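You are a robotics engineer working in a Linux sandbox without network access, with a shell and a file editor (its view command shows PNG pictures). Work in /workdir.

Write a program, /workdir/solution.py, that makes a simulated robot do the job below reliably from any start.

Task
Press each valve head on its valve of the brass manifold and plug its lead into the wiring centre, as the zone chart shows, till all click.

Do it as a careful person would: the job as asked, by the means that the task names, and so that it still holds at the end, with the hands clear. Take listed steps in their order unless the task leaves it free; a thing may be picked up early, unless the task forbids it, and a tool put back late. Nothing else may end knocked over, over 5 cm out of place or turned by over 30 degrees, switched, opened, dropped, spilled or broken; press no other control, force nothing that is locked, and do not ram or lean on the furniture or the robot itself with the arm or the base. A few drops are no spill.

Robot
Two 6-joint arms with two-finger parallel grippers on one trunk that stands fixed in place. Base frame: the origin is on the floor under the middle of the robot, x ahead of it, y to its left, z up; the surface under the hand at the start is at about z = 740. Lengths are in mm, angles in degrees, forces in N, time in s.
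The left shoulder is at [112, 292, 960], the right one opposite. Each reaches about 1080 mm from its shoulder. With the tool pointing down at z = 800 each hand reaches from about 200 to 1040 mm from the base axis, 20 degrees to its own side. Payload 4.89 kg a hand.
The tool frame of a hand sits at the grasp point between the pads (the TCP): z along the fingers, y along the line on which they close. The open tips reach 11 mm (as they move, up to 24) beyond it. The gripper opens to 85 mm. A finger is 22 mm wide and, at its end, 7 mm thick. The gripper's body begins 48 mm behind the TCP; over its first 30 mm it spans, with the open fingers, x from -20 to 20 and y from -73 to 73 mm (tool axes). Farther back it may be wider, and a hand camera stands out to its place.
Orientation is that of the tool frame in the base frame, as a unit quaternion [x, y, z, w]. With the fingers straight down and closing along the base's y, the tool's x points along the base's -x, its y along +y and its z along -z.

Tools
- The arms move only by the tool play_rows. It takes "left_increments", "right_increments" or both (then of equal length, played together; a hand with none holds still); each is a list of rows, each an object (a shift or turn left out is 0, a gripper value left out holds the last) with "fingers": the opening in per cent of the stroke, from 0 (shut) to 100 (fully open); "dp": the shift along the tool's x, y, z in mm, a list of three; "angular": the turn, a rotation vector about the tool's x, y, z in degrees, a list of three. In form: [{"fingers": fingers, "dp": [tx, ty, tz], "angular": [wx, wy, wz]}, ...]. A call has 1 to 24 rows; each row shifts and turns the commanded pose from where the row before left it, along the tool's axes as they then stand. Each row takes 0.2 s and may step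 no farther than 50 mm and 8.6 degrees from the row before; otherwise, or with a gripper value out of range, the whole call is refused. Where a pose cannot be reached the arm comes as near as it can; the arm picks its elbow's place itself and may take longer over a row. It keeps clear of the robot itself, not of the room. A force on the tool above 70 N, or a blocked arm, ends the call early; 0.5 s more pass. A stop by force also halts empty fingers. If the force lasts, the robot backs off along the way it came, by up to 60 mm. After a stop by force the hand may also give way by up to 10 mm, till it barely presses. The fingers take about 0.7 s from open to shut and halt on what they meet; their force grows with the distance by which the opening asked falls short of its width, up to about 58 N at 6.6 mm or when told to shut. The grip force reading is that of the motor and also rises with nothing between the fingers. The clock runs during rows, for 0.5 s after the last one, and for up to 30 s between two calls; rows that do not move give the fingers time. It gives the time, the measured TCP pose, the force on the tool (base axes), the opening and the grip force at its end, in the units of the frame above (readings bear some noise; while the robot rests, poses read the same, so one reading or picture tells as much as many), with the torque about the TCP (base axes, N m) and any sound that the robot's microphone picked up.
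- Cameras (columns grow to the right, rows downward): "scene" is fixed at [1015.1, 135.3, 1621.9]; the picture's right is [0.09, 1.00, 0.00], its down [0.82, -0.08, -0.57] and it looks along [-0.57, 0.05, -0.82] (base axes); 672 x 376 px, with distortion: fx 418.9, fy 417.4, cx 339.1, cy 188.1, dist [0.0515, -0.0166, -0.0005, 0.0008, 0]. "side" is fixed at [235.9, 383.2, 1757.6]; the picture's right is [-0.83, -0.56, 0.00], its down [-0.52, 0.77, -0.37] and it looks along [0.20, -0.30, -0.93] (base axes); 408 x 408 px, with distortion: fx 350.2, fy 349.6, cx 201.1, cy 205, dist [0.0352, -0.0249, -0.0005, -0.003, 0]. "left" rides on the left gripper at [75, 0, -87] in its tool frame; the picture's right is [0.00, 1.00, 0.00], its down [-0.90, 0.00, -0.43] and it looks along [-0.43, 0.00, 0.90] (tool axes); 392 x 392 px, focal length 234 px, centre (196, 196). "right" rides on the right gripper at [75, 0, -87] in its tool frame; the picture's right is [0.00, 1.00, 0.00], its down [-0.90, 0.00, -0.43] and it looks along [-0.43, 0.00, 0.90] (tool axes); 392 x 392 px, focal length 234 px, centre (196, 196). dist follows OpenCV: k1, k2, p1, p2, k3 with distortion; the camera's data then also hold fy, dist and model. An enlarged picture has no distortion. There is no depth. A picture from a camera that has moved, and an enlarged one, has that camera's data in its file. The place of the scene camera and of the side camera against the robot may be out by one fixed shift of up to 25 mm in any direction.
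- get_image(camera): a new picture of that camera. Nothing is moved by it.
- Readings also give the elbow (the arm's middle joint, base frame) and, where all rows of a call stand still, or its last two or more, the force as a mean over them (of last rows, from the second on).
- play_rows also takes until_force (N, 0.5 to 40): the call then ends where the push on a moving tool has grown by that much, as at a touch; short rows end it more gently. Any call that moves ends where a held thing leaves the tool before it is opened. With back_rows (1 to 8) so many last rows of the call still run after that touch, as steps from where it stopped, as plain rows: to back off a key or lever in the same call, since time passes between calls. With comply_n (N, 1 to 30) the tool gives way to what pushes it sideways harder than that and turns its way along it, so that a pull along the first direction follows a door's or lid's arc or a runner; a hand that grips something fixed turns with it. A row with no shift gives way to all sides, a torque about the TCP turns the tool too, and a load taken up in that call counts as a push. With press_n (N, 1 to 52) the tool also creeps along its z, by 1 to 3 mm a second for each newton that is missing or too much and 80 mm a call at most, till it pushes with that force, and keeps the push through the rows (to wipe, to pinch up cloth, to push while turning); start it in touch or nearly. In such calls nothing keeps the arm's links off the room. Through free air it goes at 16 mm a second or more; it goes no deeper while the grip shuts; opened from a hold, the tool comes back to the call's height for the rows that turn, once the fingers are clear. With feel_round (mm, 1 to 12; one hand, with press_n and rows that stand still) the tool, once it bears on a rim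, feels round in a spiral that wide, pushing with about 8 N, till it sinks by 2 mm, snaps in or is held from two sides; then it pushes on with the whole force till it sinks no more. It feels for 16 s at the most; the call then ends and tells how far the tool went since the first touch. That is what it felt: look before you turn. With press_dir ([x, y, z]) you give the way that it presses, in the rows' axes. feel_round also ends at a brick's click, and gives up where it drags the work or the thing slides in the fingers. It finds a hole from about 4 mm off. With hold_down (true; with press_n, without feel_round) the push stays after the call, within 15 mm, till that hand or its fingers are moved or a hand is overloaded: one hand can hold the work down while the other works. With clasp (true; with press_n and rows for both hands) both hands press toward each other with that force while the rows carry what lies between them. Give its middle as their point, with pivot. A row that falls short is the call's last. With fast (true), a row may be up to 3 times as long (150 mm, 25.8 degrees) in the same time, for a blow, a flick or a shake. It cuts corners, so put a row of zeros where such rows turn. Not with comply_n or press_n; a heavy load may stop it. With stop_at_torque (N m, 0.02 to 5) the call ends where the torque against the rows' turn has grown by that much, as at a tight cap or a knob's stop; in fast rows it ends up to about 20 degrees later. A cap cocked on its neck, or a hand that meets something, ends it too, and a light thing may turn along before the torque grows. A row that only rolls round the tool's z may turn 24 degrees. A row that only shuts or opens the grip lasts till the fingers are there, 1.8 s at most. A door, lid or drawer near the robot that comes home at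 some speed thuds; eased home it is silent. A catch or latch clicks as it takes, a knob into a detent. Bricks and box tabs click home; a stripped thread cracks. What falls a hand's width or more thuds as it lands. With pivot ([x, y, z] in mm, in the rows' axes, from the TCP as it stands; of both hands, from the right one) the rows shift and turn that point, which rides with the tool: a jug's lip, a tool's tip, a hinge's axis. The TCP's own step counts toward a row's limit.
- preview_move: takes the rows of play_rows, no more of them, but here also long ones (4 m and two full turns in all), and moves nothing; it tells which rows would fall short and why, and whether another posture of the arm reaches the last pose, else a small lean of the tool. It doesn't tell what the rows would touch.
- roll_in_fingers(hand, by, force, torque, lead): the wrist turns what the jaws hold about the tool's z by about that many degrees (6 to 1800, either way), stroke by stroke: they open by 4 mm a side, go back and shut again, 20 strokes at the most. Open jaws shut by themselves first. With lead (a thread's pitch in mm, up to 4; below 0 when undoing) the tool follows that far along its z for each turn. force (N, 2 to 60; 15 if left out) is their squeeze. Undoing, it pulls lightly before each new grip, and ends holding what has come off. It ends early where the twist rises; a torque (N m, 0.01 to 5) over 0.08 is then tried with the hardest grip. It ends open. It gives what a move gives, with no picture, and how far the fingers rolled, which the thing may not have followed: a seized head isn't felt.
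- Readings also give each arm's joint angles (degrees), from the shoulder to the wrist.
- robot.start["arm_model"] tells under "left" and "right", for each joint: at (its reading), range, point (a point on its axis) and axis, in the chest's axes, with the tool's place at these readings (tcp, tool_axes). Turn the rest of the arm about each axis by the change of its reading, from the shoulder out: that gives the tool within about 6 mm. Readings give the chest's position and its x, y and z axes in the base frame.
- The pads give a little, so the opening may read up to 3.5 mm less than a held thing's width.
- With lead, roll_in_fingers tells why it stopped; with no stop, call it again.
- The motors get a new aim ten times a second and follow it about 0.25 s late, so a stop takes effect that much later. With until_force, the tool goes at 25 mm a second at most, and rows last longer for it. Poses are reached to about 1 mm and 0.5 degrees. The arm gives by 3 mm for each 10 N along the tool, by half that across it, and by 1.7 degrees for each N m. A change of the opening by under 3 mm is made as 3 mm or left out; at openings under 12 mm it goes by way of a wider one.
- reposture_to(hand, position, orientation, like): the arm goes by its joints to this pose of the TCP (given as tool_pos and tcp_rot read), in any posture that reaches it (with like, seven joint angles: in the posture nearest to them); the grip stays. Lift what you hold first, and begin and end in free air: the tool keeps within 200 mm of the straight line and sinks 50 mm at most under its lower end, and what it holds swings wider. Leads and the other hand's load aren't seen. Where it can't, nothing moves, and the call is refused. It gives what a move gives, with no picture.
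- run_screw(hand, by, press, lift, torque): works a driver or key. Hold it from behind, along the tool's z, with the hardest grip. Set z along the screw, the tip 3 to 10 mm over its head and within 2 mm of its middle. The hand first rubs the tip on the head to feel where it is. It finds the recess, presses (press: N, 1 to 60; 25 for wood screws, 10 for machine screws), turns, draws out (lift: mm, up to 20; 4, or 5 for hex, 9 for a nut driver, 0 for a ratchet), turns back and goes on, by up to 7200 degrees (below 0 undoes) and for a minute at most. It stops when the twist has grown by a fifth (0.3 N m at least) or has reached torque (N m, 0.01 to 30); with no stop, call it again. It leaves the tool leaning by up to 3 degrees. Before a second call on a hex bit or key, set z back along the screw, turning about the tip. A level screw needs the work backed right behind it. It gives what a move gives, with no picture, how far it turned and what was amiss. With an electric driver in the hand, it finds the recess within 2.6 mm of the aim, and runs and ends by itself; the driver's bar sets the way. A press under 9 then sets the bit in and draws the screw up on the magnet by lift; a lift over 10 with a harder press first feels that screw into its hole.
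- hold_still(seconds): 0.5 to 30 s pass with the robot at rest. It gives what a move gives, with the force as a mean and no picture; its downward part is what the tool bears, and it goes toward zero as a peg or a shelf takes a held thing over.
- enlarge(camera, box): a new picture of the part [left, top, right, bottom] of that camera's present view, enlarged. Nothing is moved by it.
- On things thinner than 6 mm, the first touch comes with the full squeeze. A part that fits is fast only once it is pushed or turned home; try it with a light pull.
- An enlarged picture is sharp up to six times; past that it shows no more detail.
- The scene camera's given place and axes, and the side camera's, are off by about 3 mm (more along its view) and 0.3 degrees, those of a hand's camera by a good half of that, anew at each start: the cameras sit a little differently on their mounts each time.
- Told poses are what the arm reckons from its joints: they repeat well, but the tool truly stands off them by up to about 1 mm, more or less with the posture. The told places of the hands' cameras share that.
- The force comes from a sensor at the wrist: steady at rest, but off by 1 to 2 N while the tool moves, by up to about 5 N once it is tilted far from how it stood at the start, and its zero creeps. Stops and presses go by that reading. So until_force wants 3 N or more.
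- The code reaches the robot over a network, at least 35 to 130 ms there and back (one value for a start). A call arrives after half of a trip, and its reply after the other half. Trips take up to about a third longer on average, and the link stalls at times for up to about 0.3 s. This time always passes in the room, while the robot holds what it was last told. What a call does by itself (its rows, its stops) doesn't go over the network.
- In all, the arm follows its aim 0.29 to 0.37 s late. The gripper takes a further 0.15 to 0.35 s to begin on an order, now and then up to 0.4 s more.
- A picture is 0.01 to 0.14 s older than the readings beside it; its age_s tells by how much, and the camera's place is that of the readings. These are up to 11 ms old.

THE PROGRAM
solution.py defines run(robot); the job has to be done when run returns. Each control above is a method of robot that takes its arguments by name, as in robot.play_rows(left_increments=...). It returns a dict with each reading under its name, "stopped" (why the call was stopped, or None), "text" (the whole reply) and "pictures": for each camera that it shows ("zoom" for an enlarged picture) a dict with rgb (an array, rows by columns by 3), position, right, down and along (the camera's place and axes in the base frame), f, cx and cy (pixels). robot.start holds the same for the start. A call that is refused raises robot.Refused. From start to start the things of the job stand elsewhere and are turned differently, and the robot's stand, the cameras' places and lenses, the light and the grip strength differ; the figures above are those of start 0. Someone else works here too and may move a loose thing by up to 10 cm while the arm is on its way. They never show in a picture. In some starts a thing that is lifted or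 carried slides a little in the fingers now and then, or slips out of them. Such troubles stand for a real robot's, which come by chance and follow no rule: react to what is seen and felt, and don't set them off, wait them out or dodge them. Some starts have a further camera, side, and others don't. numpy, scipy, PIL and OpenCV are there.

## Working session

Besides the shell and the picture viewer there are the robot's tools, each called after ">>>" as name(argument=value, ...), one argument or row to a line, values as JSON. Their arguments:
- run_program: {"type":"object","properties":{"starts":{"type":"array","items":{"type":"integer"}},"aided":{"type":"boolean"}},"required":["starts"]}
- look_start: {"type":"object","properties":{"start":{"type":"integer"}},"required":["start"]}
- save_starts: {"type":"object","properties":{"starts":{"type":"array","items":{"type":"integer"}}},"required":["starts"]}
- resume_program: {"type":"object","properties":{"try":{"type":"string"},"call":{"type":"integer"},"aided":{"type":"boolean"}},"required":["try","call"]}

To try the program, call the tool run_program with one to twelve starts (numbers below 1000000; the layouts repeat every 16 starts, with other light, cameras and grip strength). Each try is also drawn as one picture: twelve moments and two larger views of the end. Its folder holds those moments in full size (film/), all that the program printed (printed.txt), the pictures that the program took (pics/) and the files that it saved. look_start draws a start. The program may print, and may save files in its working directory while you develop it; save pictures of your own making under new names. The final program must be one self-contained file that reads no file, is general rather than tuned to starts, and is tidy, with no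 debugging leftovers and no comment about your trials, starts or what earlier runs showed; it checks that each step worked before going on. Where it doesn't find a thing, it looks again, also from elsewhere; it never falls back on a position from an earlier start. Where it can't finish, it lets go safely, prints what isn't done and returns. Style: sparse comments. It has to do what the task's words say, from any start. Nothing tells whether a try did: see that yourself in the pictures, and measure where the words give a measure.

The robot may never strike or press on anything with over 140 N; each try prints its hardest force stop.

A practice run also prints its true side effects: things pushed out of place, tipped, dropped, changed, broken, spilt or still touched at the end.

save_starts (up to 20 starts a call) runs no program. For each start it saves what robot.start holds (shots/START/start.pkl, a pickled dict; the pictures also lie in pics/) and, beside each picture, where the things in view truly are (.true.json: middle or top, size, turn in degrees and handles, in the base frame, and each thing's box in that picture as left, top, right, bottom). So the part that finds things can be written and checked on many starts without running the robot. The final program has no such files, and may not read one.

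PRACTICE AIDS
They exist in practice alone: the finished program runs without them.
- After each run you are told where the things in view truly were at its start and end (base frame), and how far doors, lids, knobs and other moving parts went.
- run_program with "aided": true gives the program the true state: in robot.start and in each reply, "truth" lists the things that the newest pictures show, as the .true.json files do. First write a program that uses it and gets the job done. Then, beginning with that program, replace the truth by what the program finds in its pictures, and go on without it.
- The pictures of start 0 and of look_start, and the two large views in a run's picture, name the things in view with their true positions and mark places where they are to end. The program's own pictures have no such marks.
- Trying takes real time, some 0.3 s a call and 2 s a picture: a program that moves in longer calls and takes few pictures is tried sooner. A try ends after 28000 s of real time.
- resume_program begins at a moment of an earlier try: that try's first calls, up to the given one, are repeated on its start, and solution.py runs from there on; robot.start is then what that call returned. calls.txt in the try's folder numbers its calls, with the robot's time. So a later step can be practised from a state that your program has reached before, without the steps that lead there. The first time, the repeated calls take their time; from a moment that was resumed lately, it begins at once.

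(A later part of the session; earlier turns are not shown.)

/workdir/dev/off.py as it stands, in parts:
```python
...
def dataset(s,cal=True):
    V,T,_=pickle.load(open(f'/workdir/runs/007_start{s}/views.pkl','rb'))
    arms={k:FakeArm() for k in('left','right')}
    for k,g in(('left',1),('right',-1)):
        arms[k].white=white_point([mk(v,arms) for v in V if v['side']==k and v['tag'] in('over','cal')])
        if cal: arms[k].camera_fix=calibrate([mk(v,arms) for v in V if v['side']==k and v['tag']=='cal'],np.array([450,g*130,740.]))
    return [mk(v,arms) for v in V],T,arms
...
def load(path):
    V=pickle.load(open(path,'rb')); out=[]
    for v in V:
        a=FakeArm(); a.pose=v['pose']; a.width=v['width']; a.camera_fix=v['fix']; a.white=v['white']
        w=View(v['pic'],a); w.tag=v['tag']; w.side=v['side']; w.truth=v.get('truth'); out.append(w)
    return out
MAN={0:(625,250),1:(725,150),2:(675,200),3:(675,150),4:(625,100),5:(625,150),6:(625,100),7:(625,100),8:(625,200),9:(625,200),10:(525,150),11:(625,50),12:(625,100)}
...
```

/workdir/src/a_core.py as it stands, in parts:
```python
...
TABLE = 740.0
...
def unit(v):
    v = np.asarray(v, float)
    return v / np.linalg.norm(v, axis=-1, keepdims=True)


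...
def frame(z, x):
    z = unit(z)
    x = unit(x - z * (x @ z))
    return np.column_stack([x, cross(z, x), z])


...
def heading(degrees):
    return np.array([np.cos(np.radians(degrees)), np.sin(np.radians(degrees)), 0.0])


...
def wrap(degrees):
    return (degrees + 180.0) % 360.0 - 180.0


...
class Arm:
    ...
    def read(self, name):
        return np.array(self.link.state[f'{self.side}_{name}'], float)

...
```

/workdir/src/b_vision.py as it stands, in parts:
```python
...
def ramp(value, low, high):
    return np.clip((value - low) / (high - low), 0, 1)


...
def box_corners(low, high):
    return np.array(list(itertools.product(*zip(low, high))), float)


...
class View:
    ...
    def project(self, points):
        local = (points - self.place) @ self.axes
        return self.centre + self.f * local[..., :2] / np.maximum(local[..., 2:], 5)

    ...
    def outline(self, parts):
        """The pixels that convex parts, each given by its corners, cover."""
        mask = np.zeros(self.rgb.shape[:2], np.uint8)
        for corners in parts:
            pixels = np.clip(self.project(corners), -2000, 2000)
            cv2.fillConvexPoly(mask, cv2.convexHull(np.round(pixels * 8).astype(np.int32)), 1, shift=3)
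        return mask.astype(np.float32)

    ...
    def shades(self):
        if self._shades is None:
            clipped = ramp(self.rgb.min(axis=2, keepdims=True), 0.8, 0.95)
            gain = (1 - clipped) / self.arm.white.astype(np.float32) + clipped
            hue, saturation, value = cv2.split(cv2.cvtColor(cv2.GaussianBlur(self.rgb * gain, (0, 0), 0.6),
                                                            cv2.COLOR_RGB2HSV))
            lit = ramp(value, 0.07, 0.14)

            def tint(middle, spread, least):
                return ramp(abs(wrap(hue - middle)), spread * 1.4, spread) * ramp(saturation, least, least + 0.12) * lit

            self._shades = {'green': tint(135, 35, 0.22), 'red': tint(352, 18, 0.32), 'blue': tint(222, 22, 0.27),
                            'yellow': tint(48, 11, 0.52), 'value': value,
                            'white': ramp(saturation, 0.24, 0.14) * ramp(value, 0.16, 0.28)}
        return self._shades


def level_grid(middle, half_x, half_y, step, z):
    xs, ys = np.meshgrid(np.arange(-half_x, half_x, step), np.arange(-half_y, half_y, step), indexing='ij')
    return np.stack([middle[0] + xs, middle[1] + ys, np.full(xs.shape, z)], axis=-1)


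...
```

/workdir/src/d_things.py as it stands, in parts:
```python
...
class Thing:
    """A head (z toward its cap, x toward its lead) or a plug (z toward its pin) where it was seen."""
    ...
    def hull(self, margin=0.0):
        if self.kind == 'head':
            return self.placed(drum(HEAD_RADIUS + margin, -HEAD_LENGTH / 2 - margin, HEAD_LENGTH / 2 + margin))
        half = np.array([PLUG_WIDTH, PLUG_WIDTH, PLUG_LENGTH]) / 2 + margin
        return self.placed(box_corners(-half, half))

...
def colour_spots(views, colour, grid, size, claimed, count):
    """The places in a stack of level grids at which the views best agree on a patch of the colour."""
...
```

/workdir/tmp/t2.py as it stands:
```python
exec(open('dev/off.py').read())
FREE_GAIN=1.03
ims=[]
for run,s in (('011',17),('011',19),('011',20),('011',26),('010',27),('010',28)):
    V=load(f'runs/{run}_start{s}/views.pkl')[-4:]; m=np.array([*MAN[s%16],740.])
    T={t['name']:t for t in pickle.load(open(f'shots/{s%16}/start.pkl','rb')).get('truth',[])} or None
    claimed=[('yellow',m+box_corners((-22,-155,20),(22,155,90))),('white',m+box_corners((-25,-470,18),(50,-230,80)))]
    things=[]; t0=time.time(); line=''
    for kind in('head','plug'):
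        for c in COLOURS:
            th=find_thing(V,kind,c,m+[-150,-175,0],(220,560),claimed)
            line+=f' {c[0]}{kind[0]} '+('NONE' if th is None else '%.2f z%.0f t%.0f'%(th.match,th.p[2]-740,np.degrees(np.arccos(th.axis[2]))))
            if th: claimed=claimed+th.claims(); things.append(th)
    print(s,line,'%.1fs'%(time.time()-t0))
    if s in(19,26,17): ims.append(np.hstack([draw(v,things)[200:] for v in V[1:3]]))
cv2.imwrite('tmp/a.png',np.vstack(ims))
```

View /workdir/tmp/a.png

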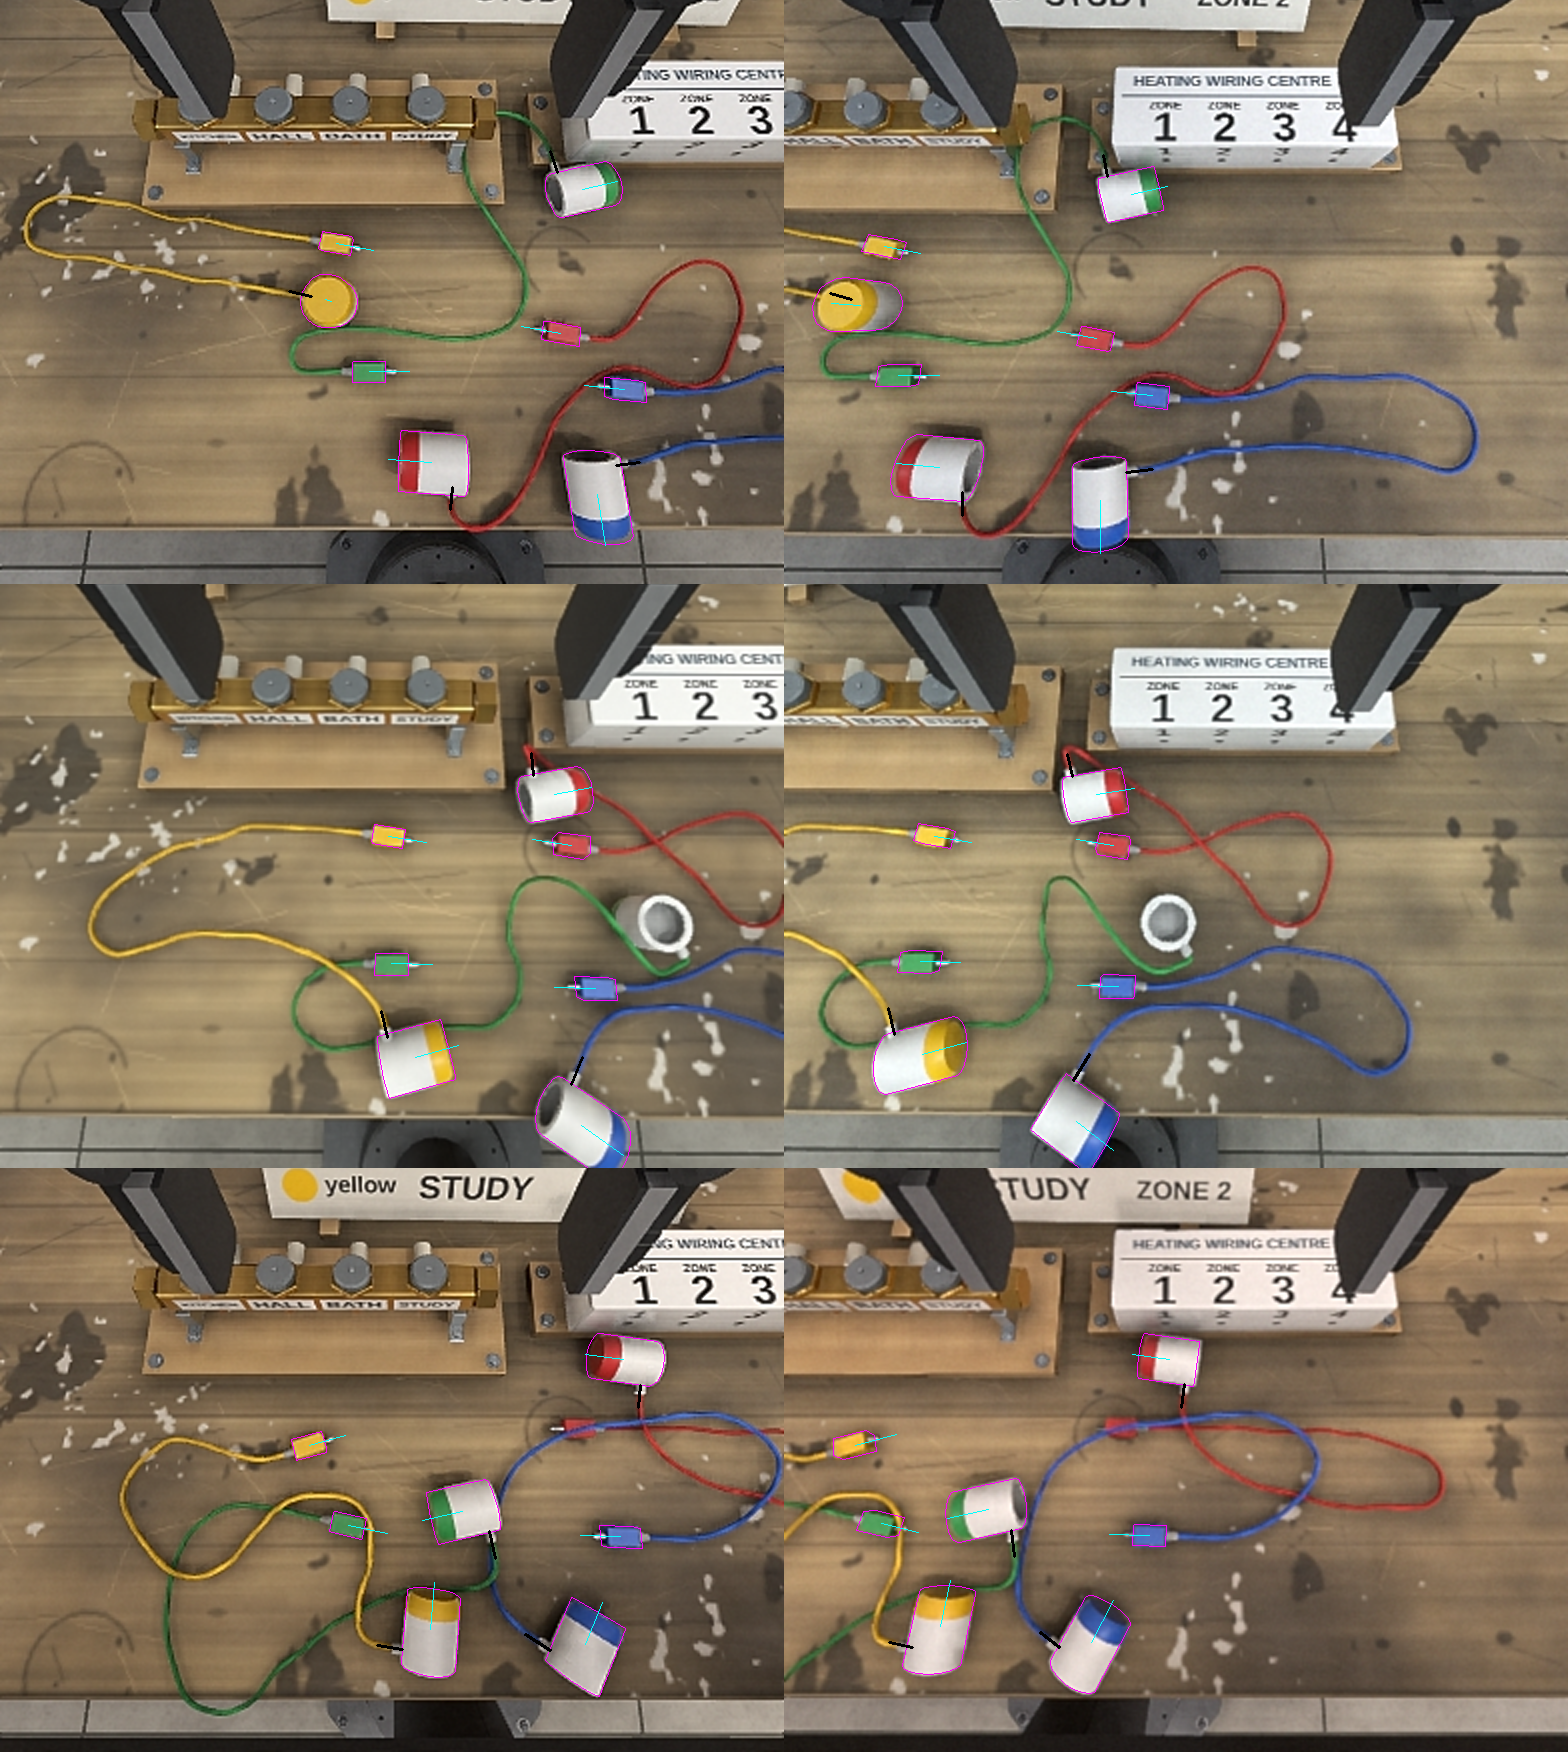

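```bash
cd /workdir; cat > tmp/t3.py <<'E'
exec(open('dev/off.py').read())
ims=[]
for run,s in (('011',20),('010',27),('010',28),('011',19)):
    V=load(f'runs/{run}_start{s}/views.pkl')[-4:]; m=np.array([*MAN[s%16],740.])
    claimed=[('yellow',m+box_corners((-22,-155,20),(22,155,90)))]
    grid = np.array([level_grid(m+[-150,-175,0],220,560, 5.0, z) for z in TABLE + np.array([8, 22, 36, 50, 70, 90])])
    print(s,[v.arm.white.round(2).tolist() for v in V[1:3]],colour_spots(V,'yellow',grid,7,claimed,4)-m)
    ims.append(np.hstack([f(v) for v in V[1:3] for f in (raw,paint)]))
cv2.imwrite('tmp/a.png',np.vstack(ims))
E
python3 tmp/t3.py
```

```text
20 [[1.0399999618530273, 1.0199999809265137, 0.9399999976158142], [0.9900000095367432, 1.0299999713897705, 0.9800000190734863]] [[-120. -140.   36.]
 [ -75. -100.   22.]
 [-120.  -35.    8.]
 [ -70.  150.   22.]]
27 [[1.0, 1.0, 0.9900000095367432], [1.0, 1.0, 0.9900000095367432]] [[-155.  -45.   22.]
 [-125.   10.    8.]
 [ -60.  175.    8.]
 [ -45.  -90.   22.]]
28 [[1.0700000524520874, 1.0099999904632568, 0.9200000166893005], [1.0299999713897705, 1.0099999904632568, 0.949999988079071]] [[-145.  -60.   22.]
 [ -70. -170.   22.]
 [ -95. -150.    8.]
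 [-125.    5.    8.]]
19 [[1.0199999809265137, 1.0199999809265137, 0.9599999785423279], [1.0, 1.0099999904632568, 0.9900000095367432]] [[-110.  -65.    8.]
 [-270. -105.   36.]
 [-250.  -55.   36.]
 [-215.  -15.   22.]]
```

View /workdir/tmp/a.png

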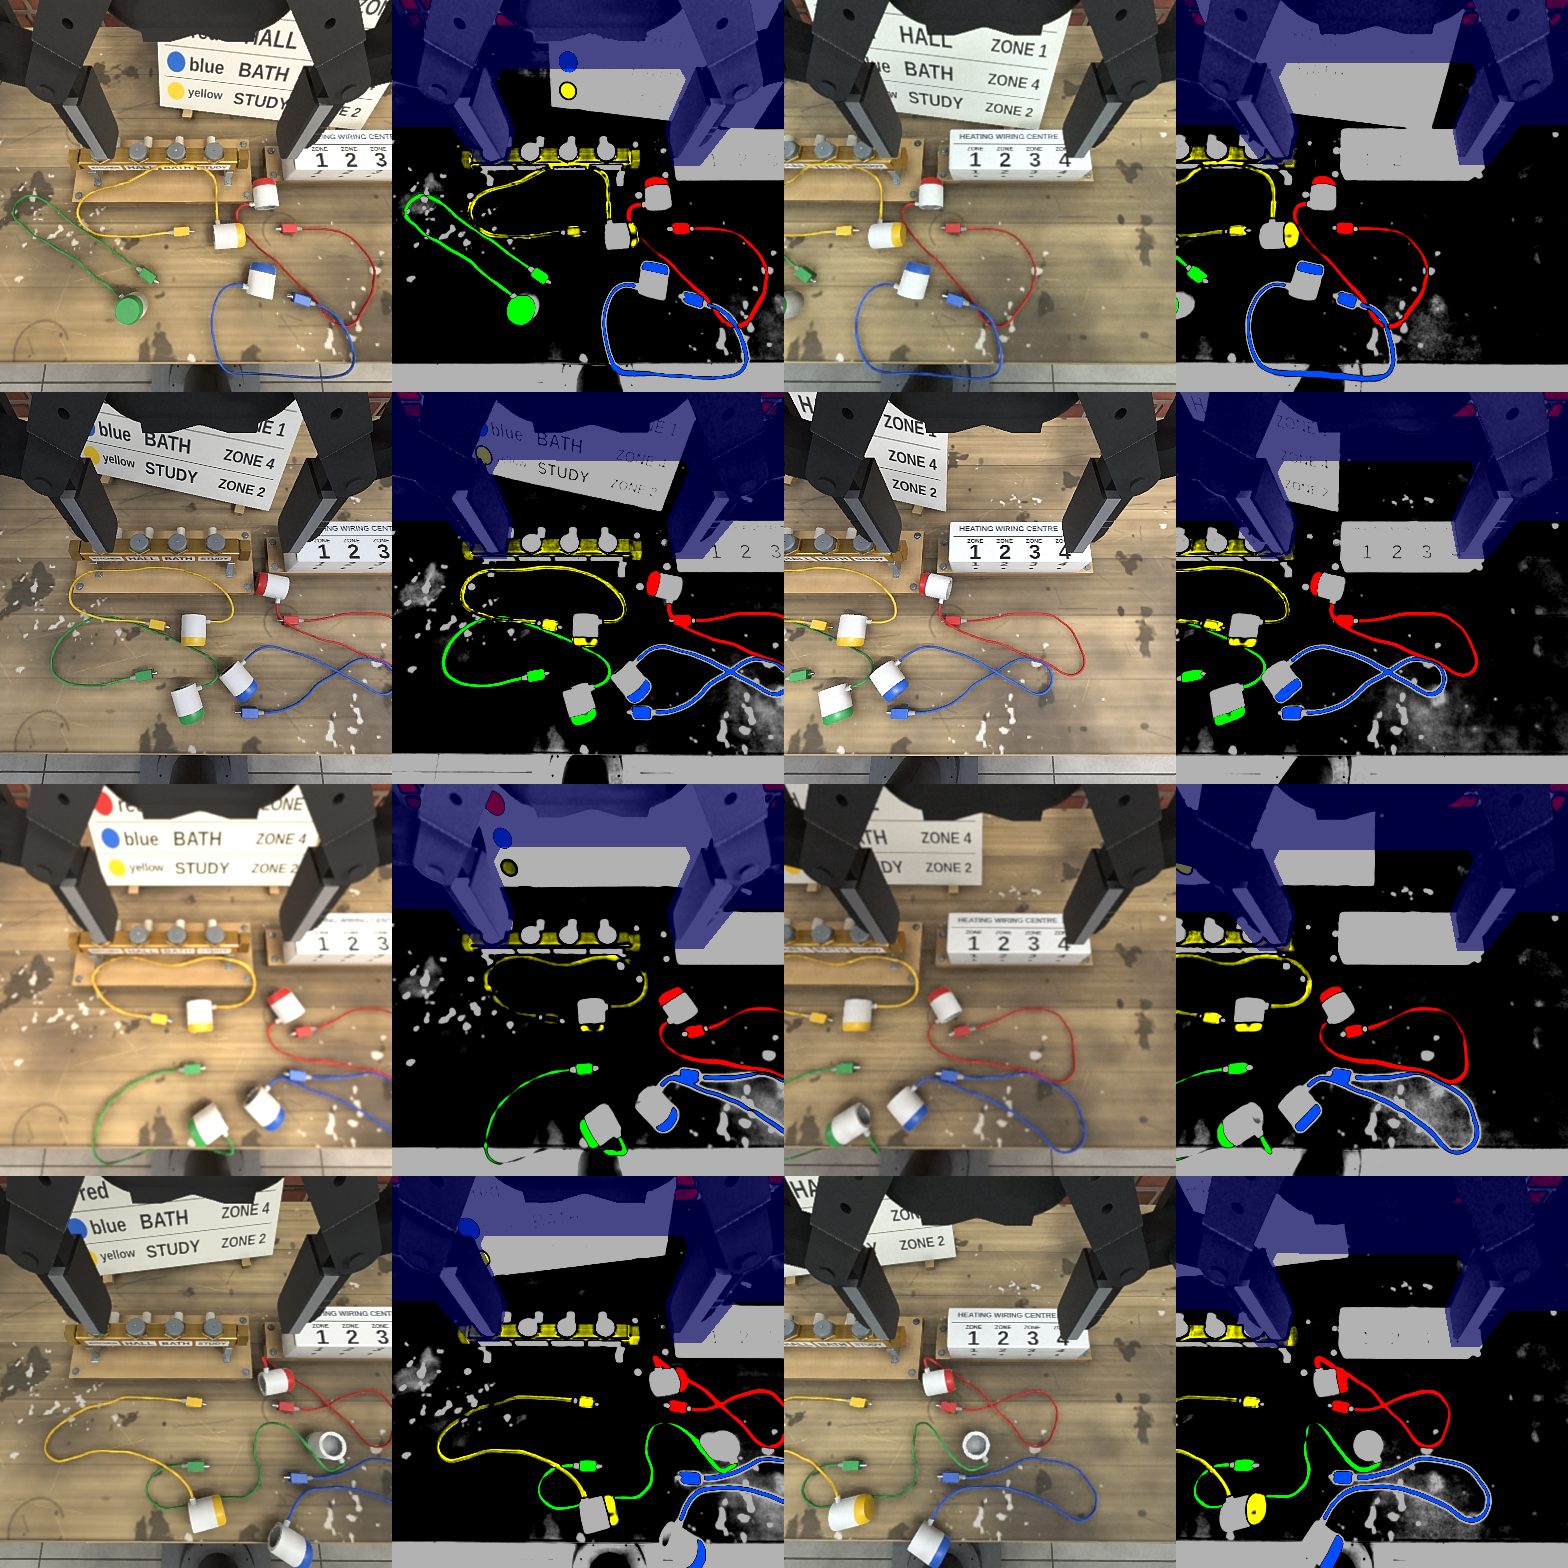

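```bash
cd /workdir; cat > tmp/t4.py <<'E'
exec(open('dev/off.py').read())
rows=[]
for s in range(16,28):
    V,T,arms=dataset(s); m=np.array([*MAN[s%16],740.]); t=T['yellow zone plug']
    th=Thing('plug','yellow',np.array(t['centre']),frame(heading(t['yaw']+90),Z))
    for v in V:
        if v.tag not in('over','cal','yellow zone plug','yellow valve head'): continue
        rgb=cv2.GaussianBlur(v.rgb/v.arm.white.astype('f4'),(0,0),.6)
        h,sa,va=cv2.split(cv2.cvtColor(rgb,cv2.COLOR_RGB2HSV))
        ye=(v.outline([th.hull(-3)])*v.clear)>0
        if ye.sum()<15: continue
        sh=v.shades
        wood=(v.clear>0)&(abs(h-36)<14)&(sa>.15)&(va>.15)
        yy=rgb[...,1]-rgb[...,2]
        med=[np.median(x[wood]) for x in(h,sa,va,yy)]
        bare=wood&(cv2.dilate(sh['yellow'],np.ones((15,15)))<.1)
        rows.append([*med,*[np.percentile(x[bare],99.5) for x in(h,sa,va,yy)],*[np.percentile(x[ye],25) for x in(h,sa,va,yy)],s])
R=np.array(rows); np.set_printoptions(precision=2)
print(len(R))
for q in(0,5,50,95,100): print(q,np.percentile(R,q,axis=0)[:-1])
print('ratio yy wood max',np.percentile(R[:,7]/R[:,3],[0,5,50,95,100]),'yellow',np.percentile(R[:,11]/R[:,3],[0,5,50,95,100]))
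print('dhue wood max',np.percentile(R[:,4]-R[:,0],[0,5,50,95,100]),'yellow',np.percentile(R[:,8]-R[:,0],[0,5,50,95,100]))
print('dsat wood max',np.percentile(R[:,5]-R[:,1],[0,5,50,95,100]),'yellow',np.percentile(R[:,9]-R[:,1],[0,5,50,95,100]))
E
python3 tmp/t4.py
```

```text
135
0 [33.84  0.26  0.37  0.06 38.27  0.34  0.57  0.12 41.88  0.35  0.33  0.21]
5 [34.34  0.26  0.41  0.07 38.78  0.38  0.6   0.13 43.32  0.52  0.47  0.24]
50 [35.7   0.29  0.51  0.09 40.81  0.41  0.71  0.15 44.88  0.68  0.74  0.37]
95 [36.81  0.32  0.64  0.12 43.18  0.44  0.89  0.19 50.91  0.77  0.94  0.52]
100 [37.49  0.34  0.71  0.13 44.66  0.46  0.97  0.21 57.99  0.82  0.99  0.59]
ratio yy wood max [1.2  1.34 1.67 2.   2.22] yellow [1.88 2.92 4.16 5.23 5.97]
dhue wood max [2.82 3.55 5.19 7.72 9.28] yellow [ 6.98  7.83  9.42 14.68 22.41]
dsat wood max [0.03 0.08 0.12 0.15 0.16] yellow [0.07 0.25 0.39 0.47 0.52]
```

```bash
cd /workdir; python3 - <<'E'
s=open('src/b_vision.py').read()
a=s.index("            hue, saturation, value = cv2.split("); b=s.index("        return self._shades")
s=s[:a]+'''            rgb = cv2.GaussianBlur(self.rgb * gain, (0, 0), 0.6)
            hue, saturation, value = cv2.split(cv2.cvtColor(rgb, cv2.COLOR_RGB2HSV))
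            lit = ramp(value, 0.07, 0.14)

            def tint(middle, width, least):
                return ramp(abs(wrap(hue - middle)), width * 1.4, width) * ramp(saturation, least, least + 0.12) * lit

            # Gloss makes yellow nearly as pale as the wood, but leaves it much stronger in green over blue.
            amber = rgb[..., 1] - rgb[..., 2]
            wood = max(np.median(np.append(amber[(abs(hue - 35) < 5) & (saturation > 0.15)], 0)), 0.07)
            glossy = tint(52, 10, 0.2) * ramp(amber / wood, 2.0, 2.6)
            self._shades = {'green': tint(135, 35, 0.22), 'red': tint(352, 18, 0.32), 'blue': tint(222, 22, 0.27),
                            'yellow': np.maximum(tint(50, 11, 0.48), glossy), 'value': value,
                            'white': ramp(saturation, 0.24, 0.14) * ramp(value, 0.16, 0.28)}
'''+s[b:]
open('src/b_vision.py','w').write(s)
E
python3 tmp/t3.py; python3 tmp/t2.py; python3 tmp/t3.py >/dev/null
```

```text
20 [[1.0399999618530273, 1.0199999809265137, 0.9399999976158142], [0.9900000095367432, 1.0299999713897705, 0.9800000190734863]] [[-120.  -35.    8.]
 [-130. -145.   36.]
 [ -80. -100.   22.]
 [ -75.  155.   22.]]
27 [[1.0, 1.0, 0.9900000095367432], [1.0, 1.0, 0.9900000095367432]] [[-125.   10.    8.]
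 [-155.  -55.    8.]
 [-130.   30.   70.]
 [ -75. -120.   22.]]
28 [[1.0700000524520874, 1.0099999904632568, 0.9200000166893005], [1.0299999713897705, 1.0099999904632568, 0.949999988079071]] [[-125.    5.    8.]
 [-145.  -60.   22.]
 [ -65. -170.   22.]
 [-100. -140.    8.]]
19 [[1.0199999809265137, 1.0199999809265137, 0.9599999785423279], [1.0, 1.0099999904632568, 0.9900000095367432]] [[-280. -105.   36.]
 [-110.  -65.    8.]
 [-115.  -30.   70.]
 [-250.  -55.   36.]]
17  gh 0.74 z21 t90 rh 0.82 z21 t90 bh 0.82 z21 t90 yh 0.88 z26 t0 gp 0.69 z8 t90 rp 0.74 z8 t90 bp 0.74 z8 t90 yp 0.75 z10 t90 5.1s
19  gh NONE rh 0.87 z21 t90 bh 0.86 z21 t90 yh 0.86 z21 t90 gp 0.66 z8 t90 rp 0.72 z9 t90 bp 0.77 z8 t90 yp 0.73 z10 t87 4.6s
20  gh 0.66 z26 t0 rh 0.71 z21 t90 bh 0.59 z21 t90 yh 0.73 z21 t90 gp 0.59 z8 t90 rp 0.73 z10 t92 bp 0.70 z8 t90 yp 0.70 z8 t90 4.7s
26  gh 0.72 z21 t90 rh 0.80 z21 t90 bh 0.72 z21 t90 yh 0.83 z21 t90 gp 0.71 z8 t90 rp NONE bp 0.78 z8 t90 yp 0.75 z9 t84 4.7s
27  gh 0.68 z21 t90 rh 0.72 z21 t90 bh 0.73 z21 t90 yh 0.73 z21 t90 gp 0.67 z8 t90 rp 0.75 z9 t91 bp 0.59 z7 t90 yp 0.73 z7 t91 4.6s
28  gh 0.68 z24 t96 rh 0.72 z21 t90 bh 0.61 z21 t90 yh 0.51 z21 t90 gp 0.55 z8 t90 rp 0.71 z11 t92 bp 0.77 z12 t84 yp 0.56 z10 t93 4.8s
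```

View /workdir/tmp/a.png

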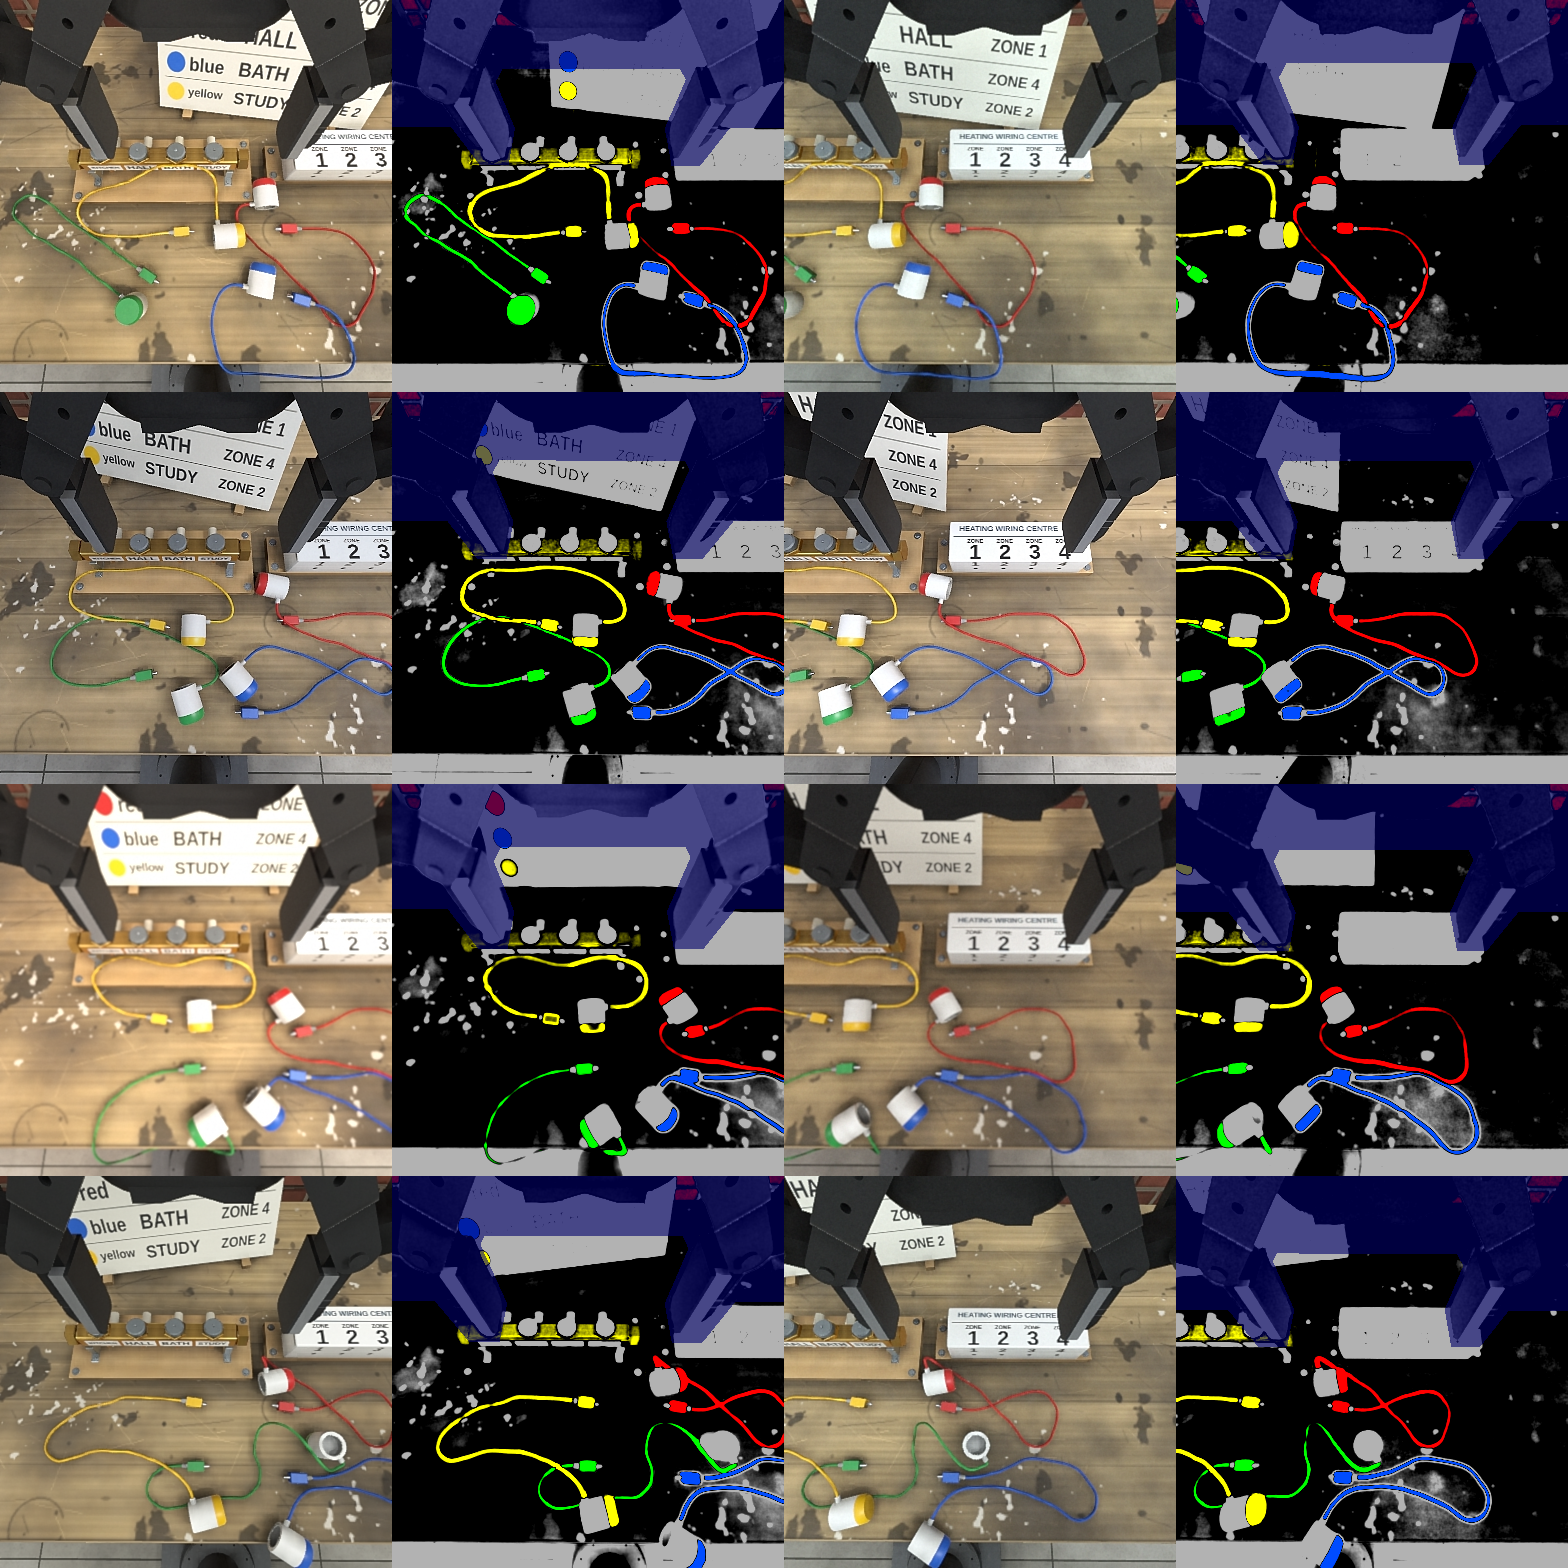

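```bash
cd /workdir; sed -i 's/glossy = tint(52, 10, 0.2)/glossy = tint(56, 14, 0.2)/' src/b_vision.py; cat > tmp/t5.py <<'E'
exec(open('dev/off.py').read())
V=load('runs/011_start19/views.pkl'); c=np.array([494,-131,766.]); ims=[]
for v in V:
    u=v.project(c)
    if (u>25).all() and (u<367).all() and v.clear[int(u[1]),int(u[0])]:
        d=v.place-c; a=np.degrees(np.arccos(unit(d)[2])); x,y=(391-u).astype(int)
        im=np.vstack([cv2.resize(f(v)[max(y-35,0):y+35,max(x-35,0):x+35],(210,210),interpolation=cv2.INTER_CUBIC) for f in(raw,paint)])
        cv2.putText(im,'%.0f deg %.0f'%(a,np.linalg.norm(d)),(3,14),0,.5,(255,0,255),1); ims.append(im)
while len(ims)%7: ims.append(0*im)
cv2.imwrite('tmp/a.png',np.vstack([np.hstack(ims[k:k+7]) for k in range(0,len(ims),7)]))
E
python3 tmp/t5.py
```

```text
(no output)
```

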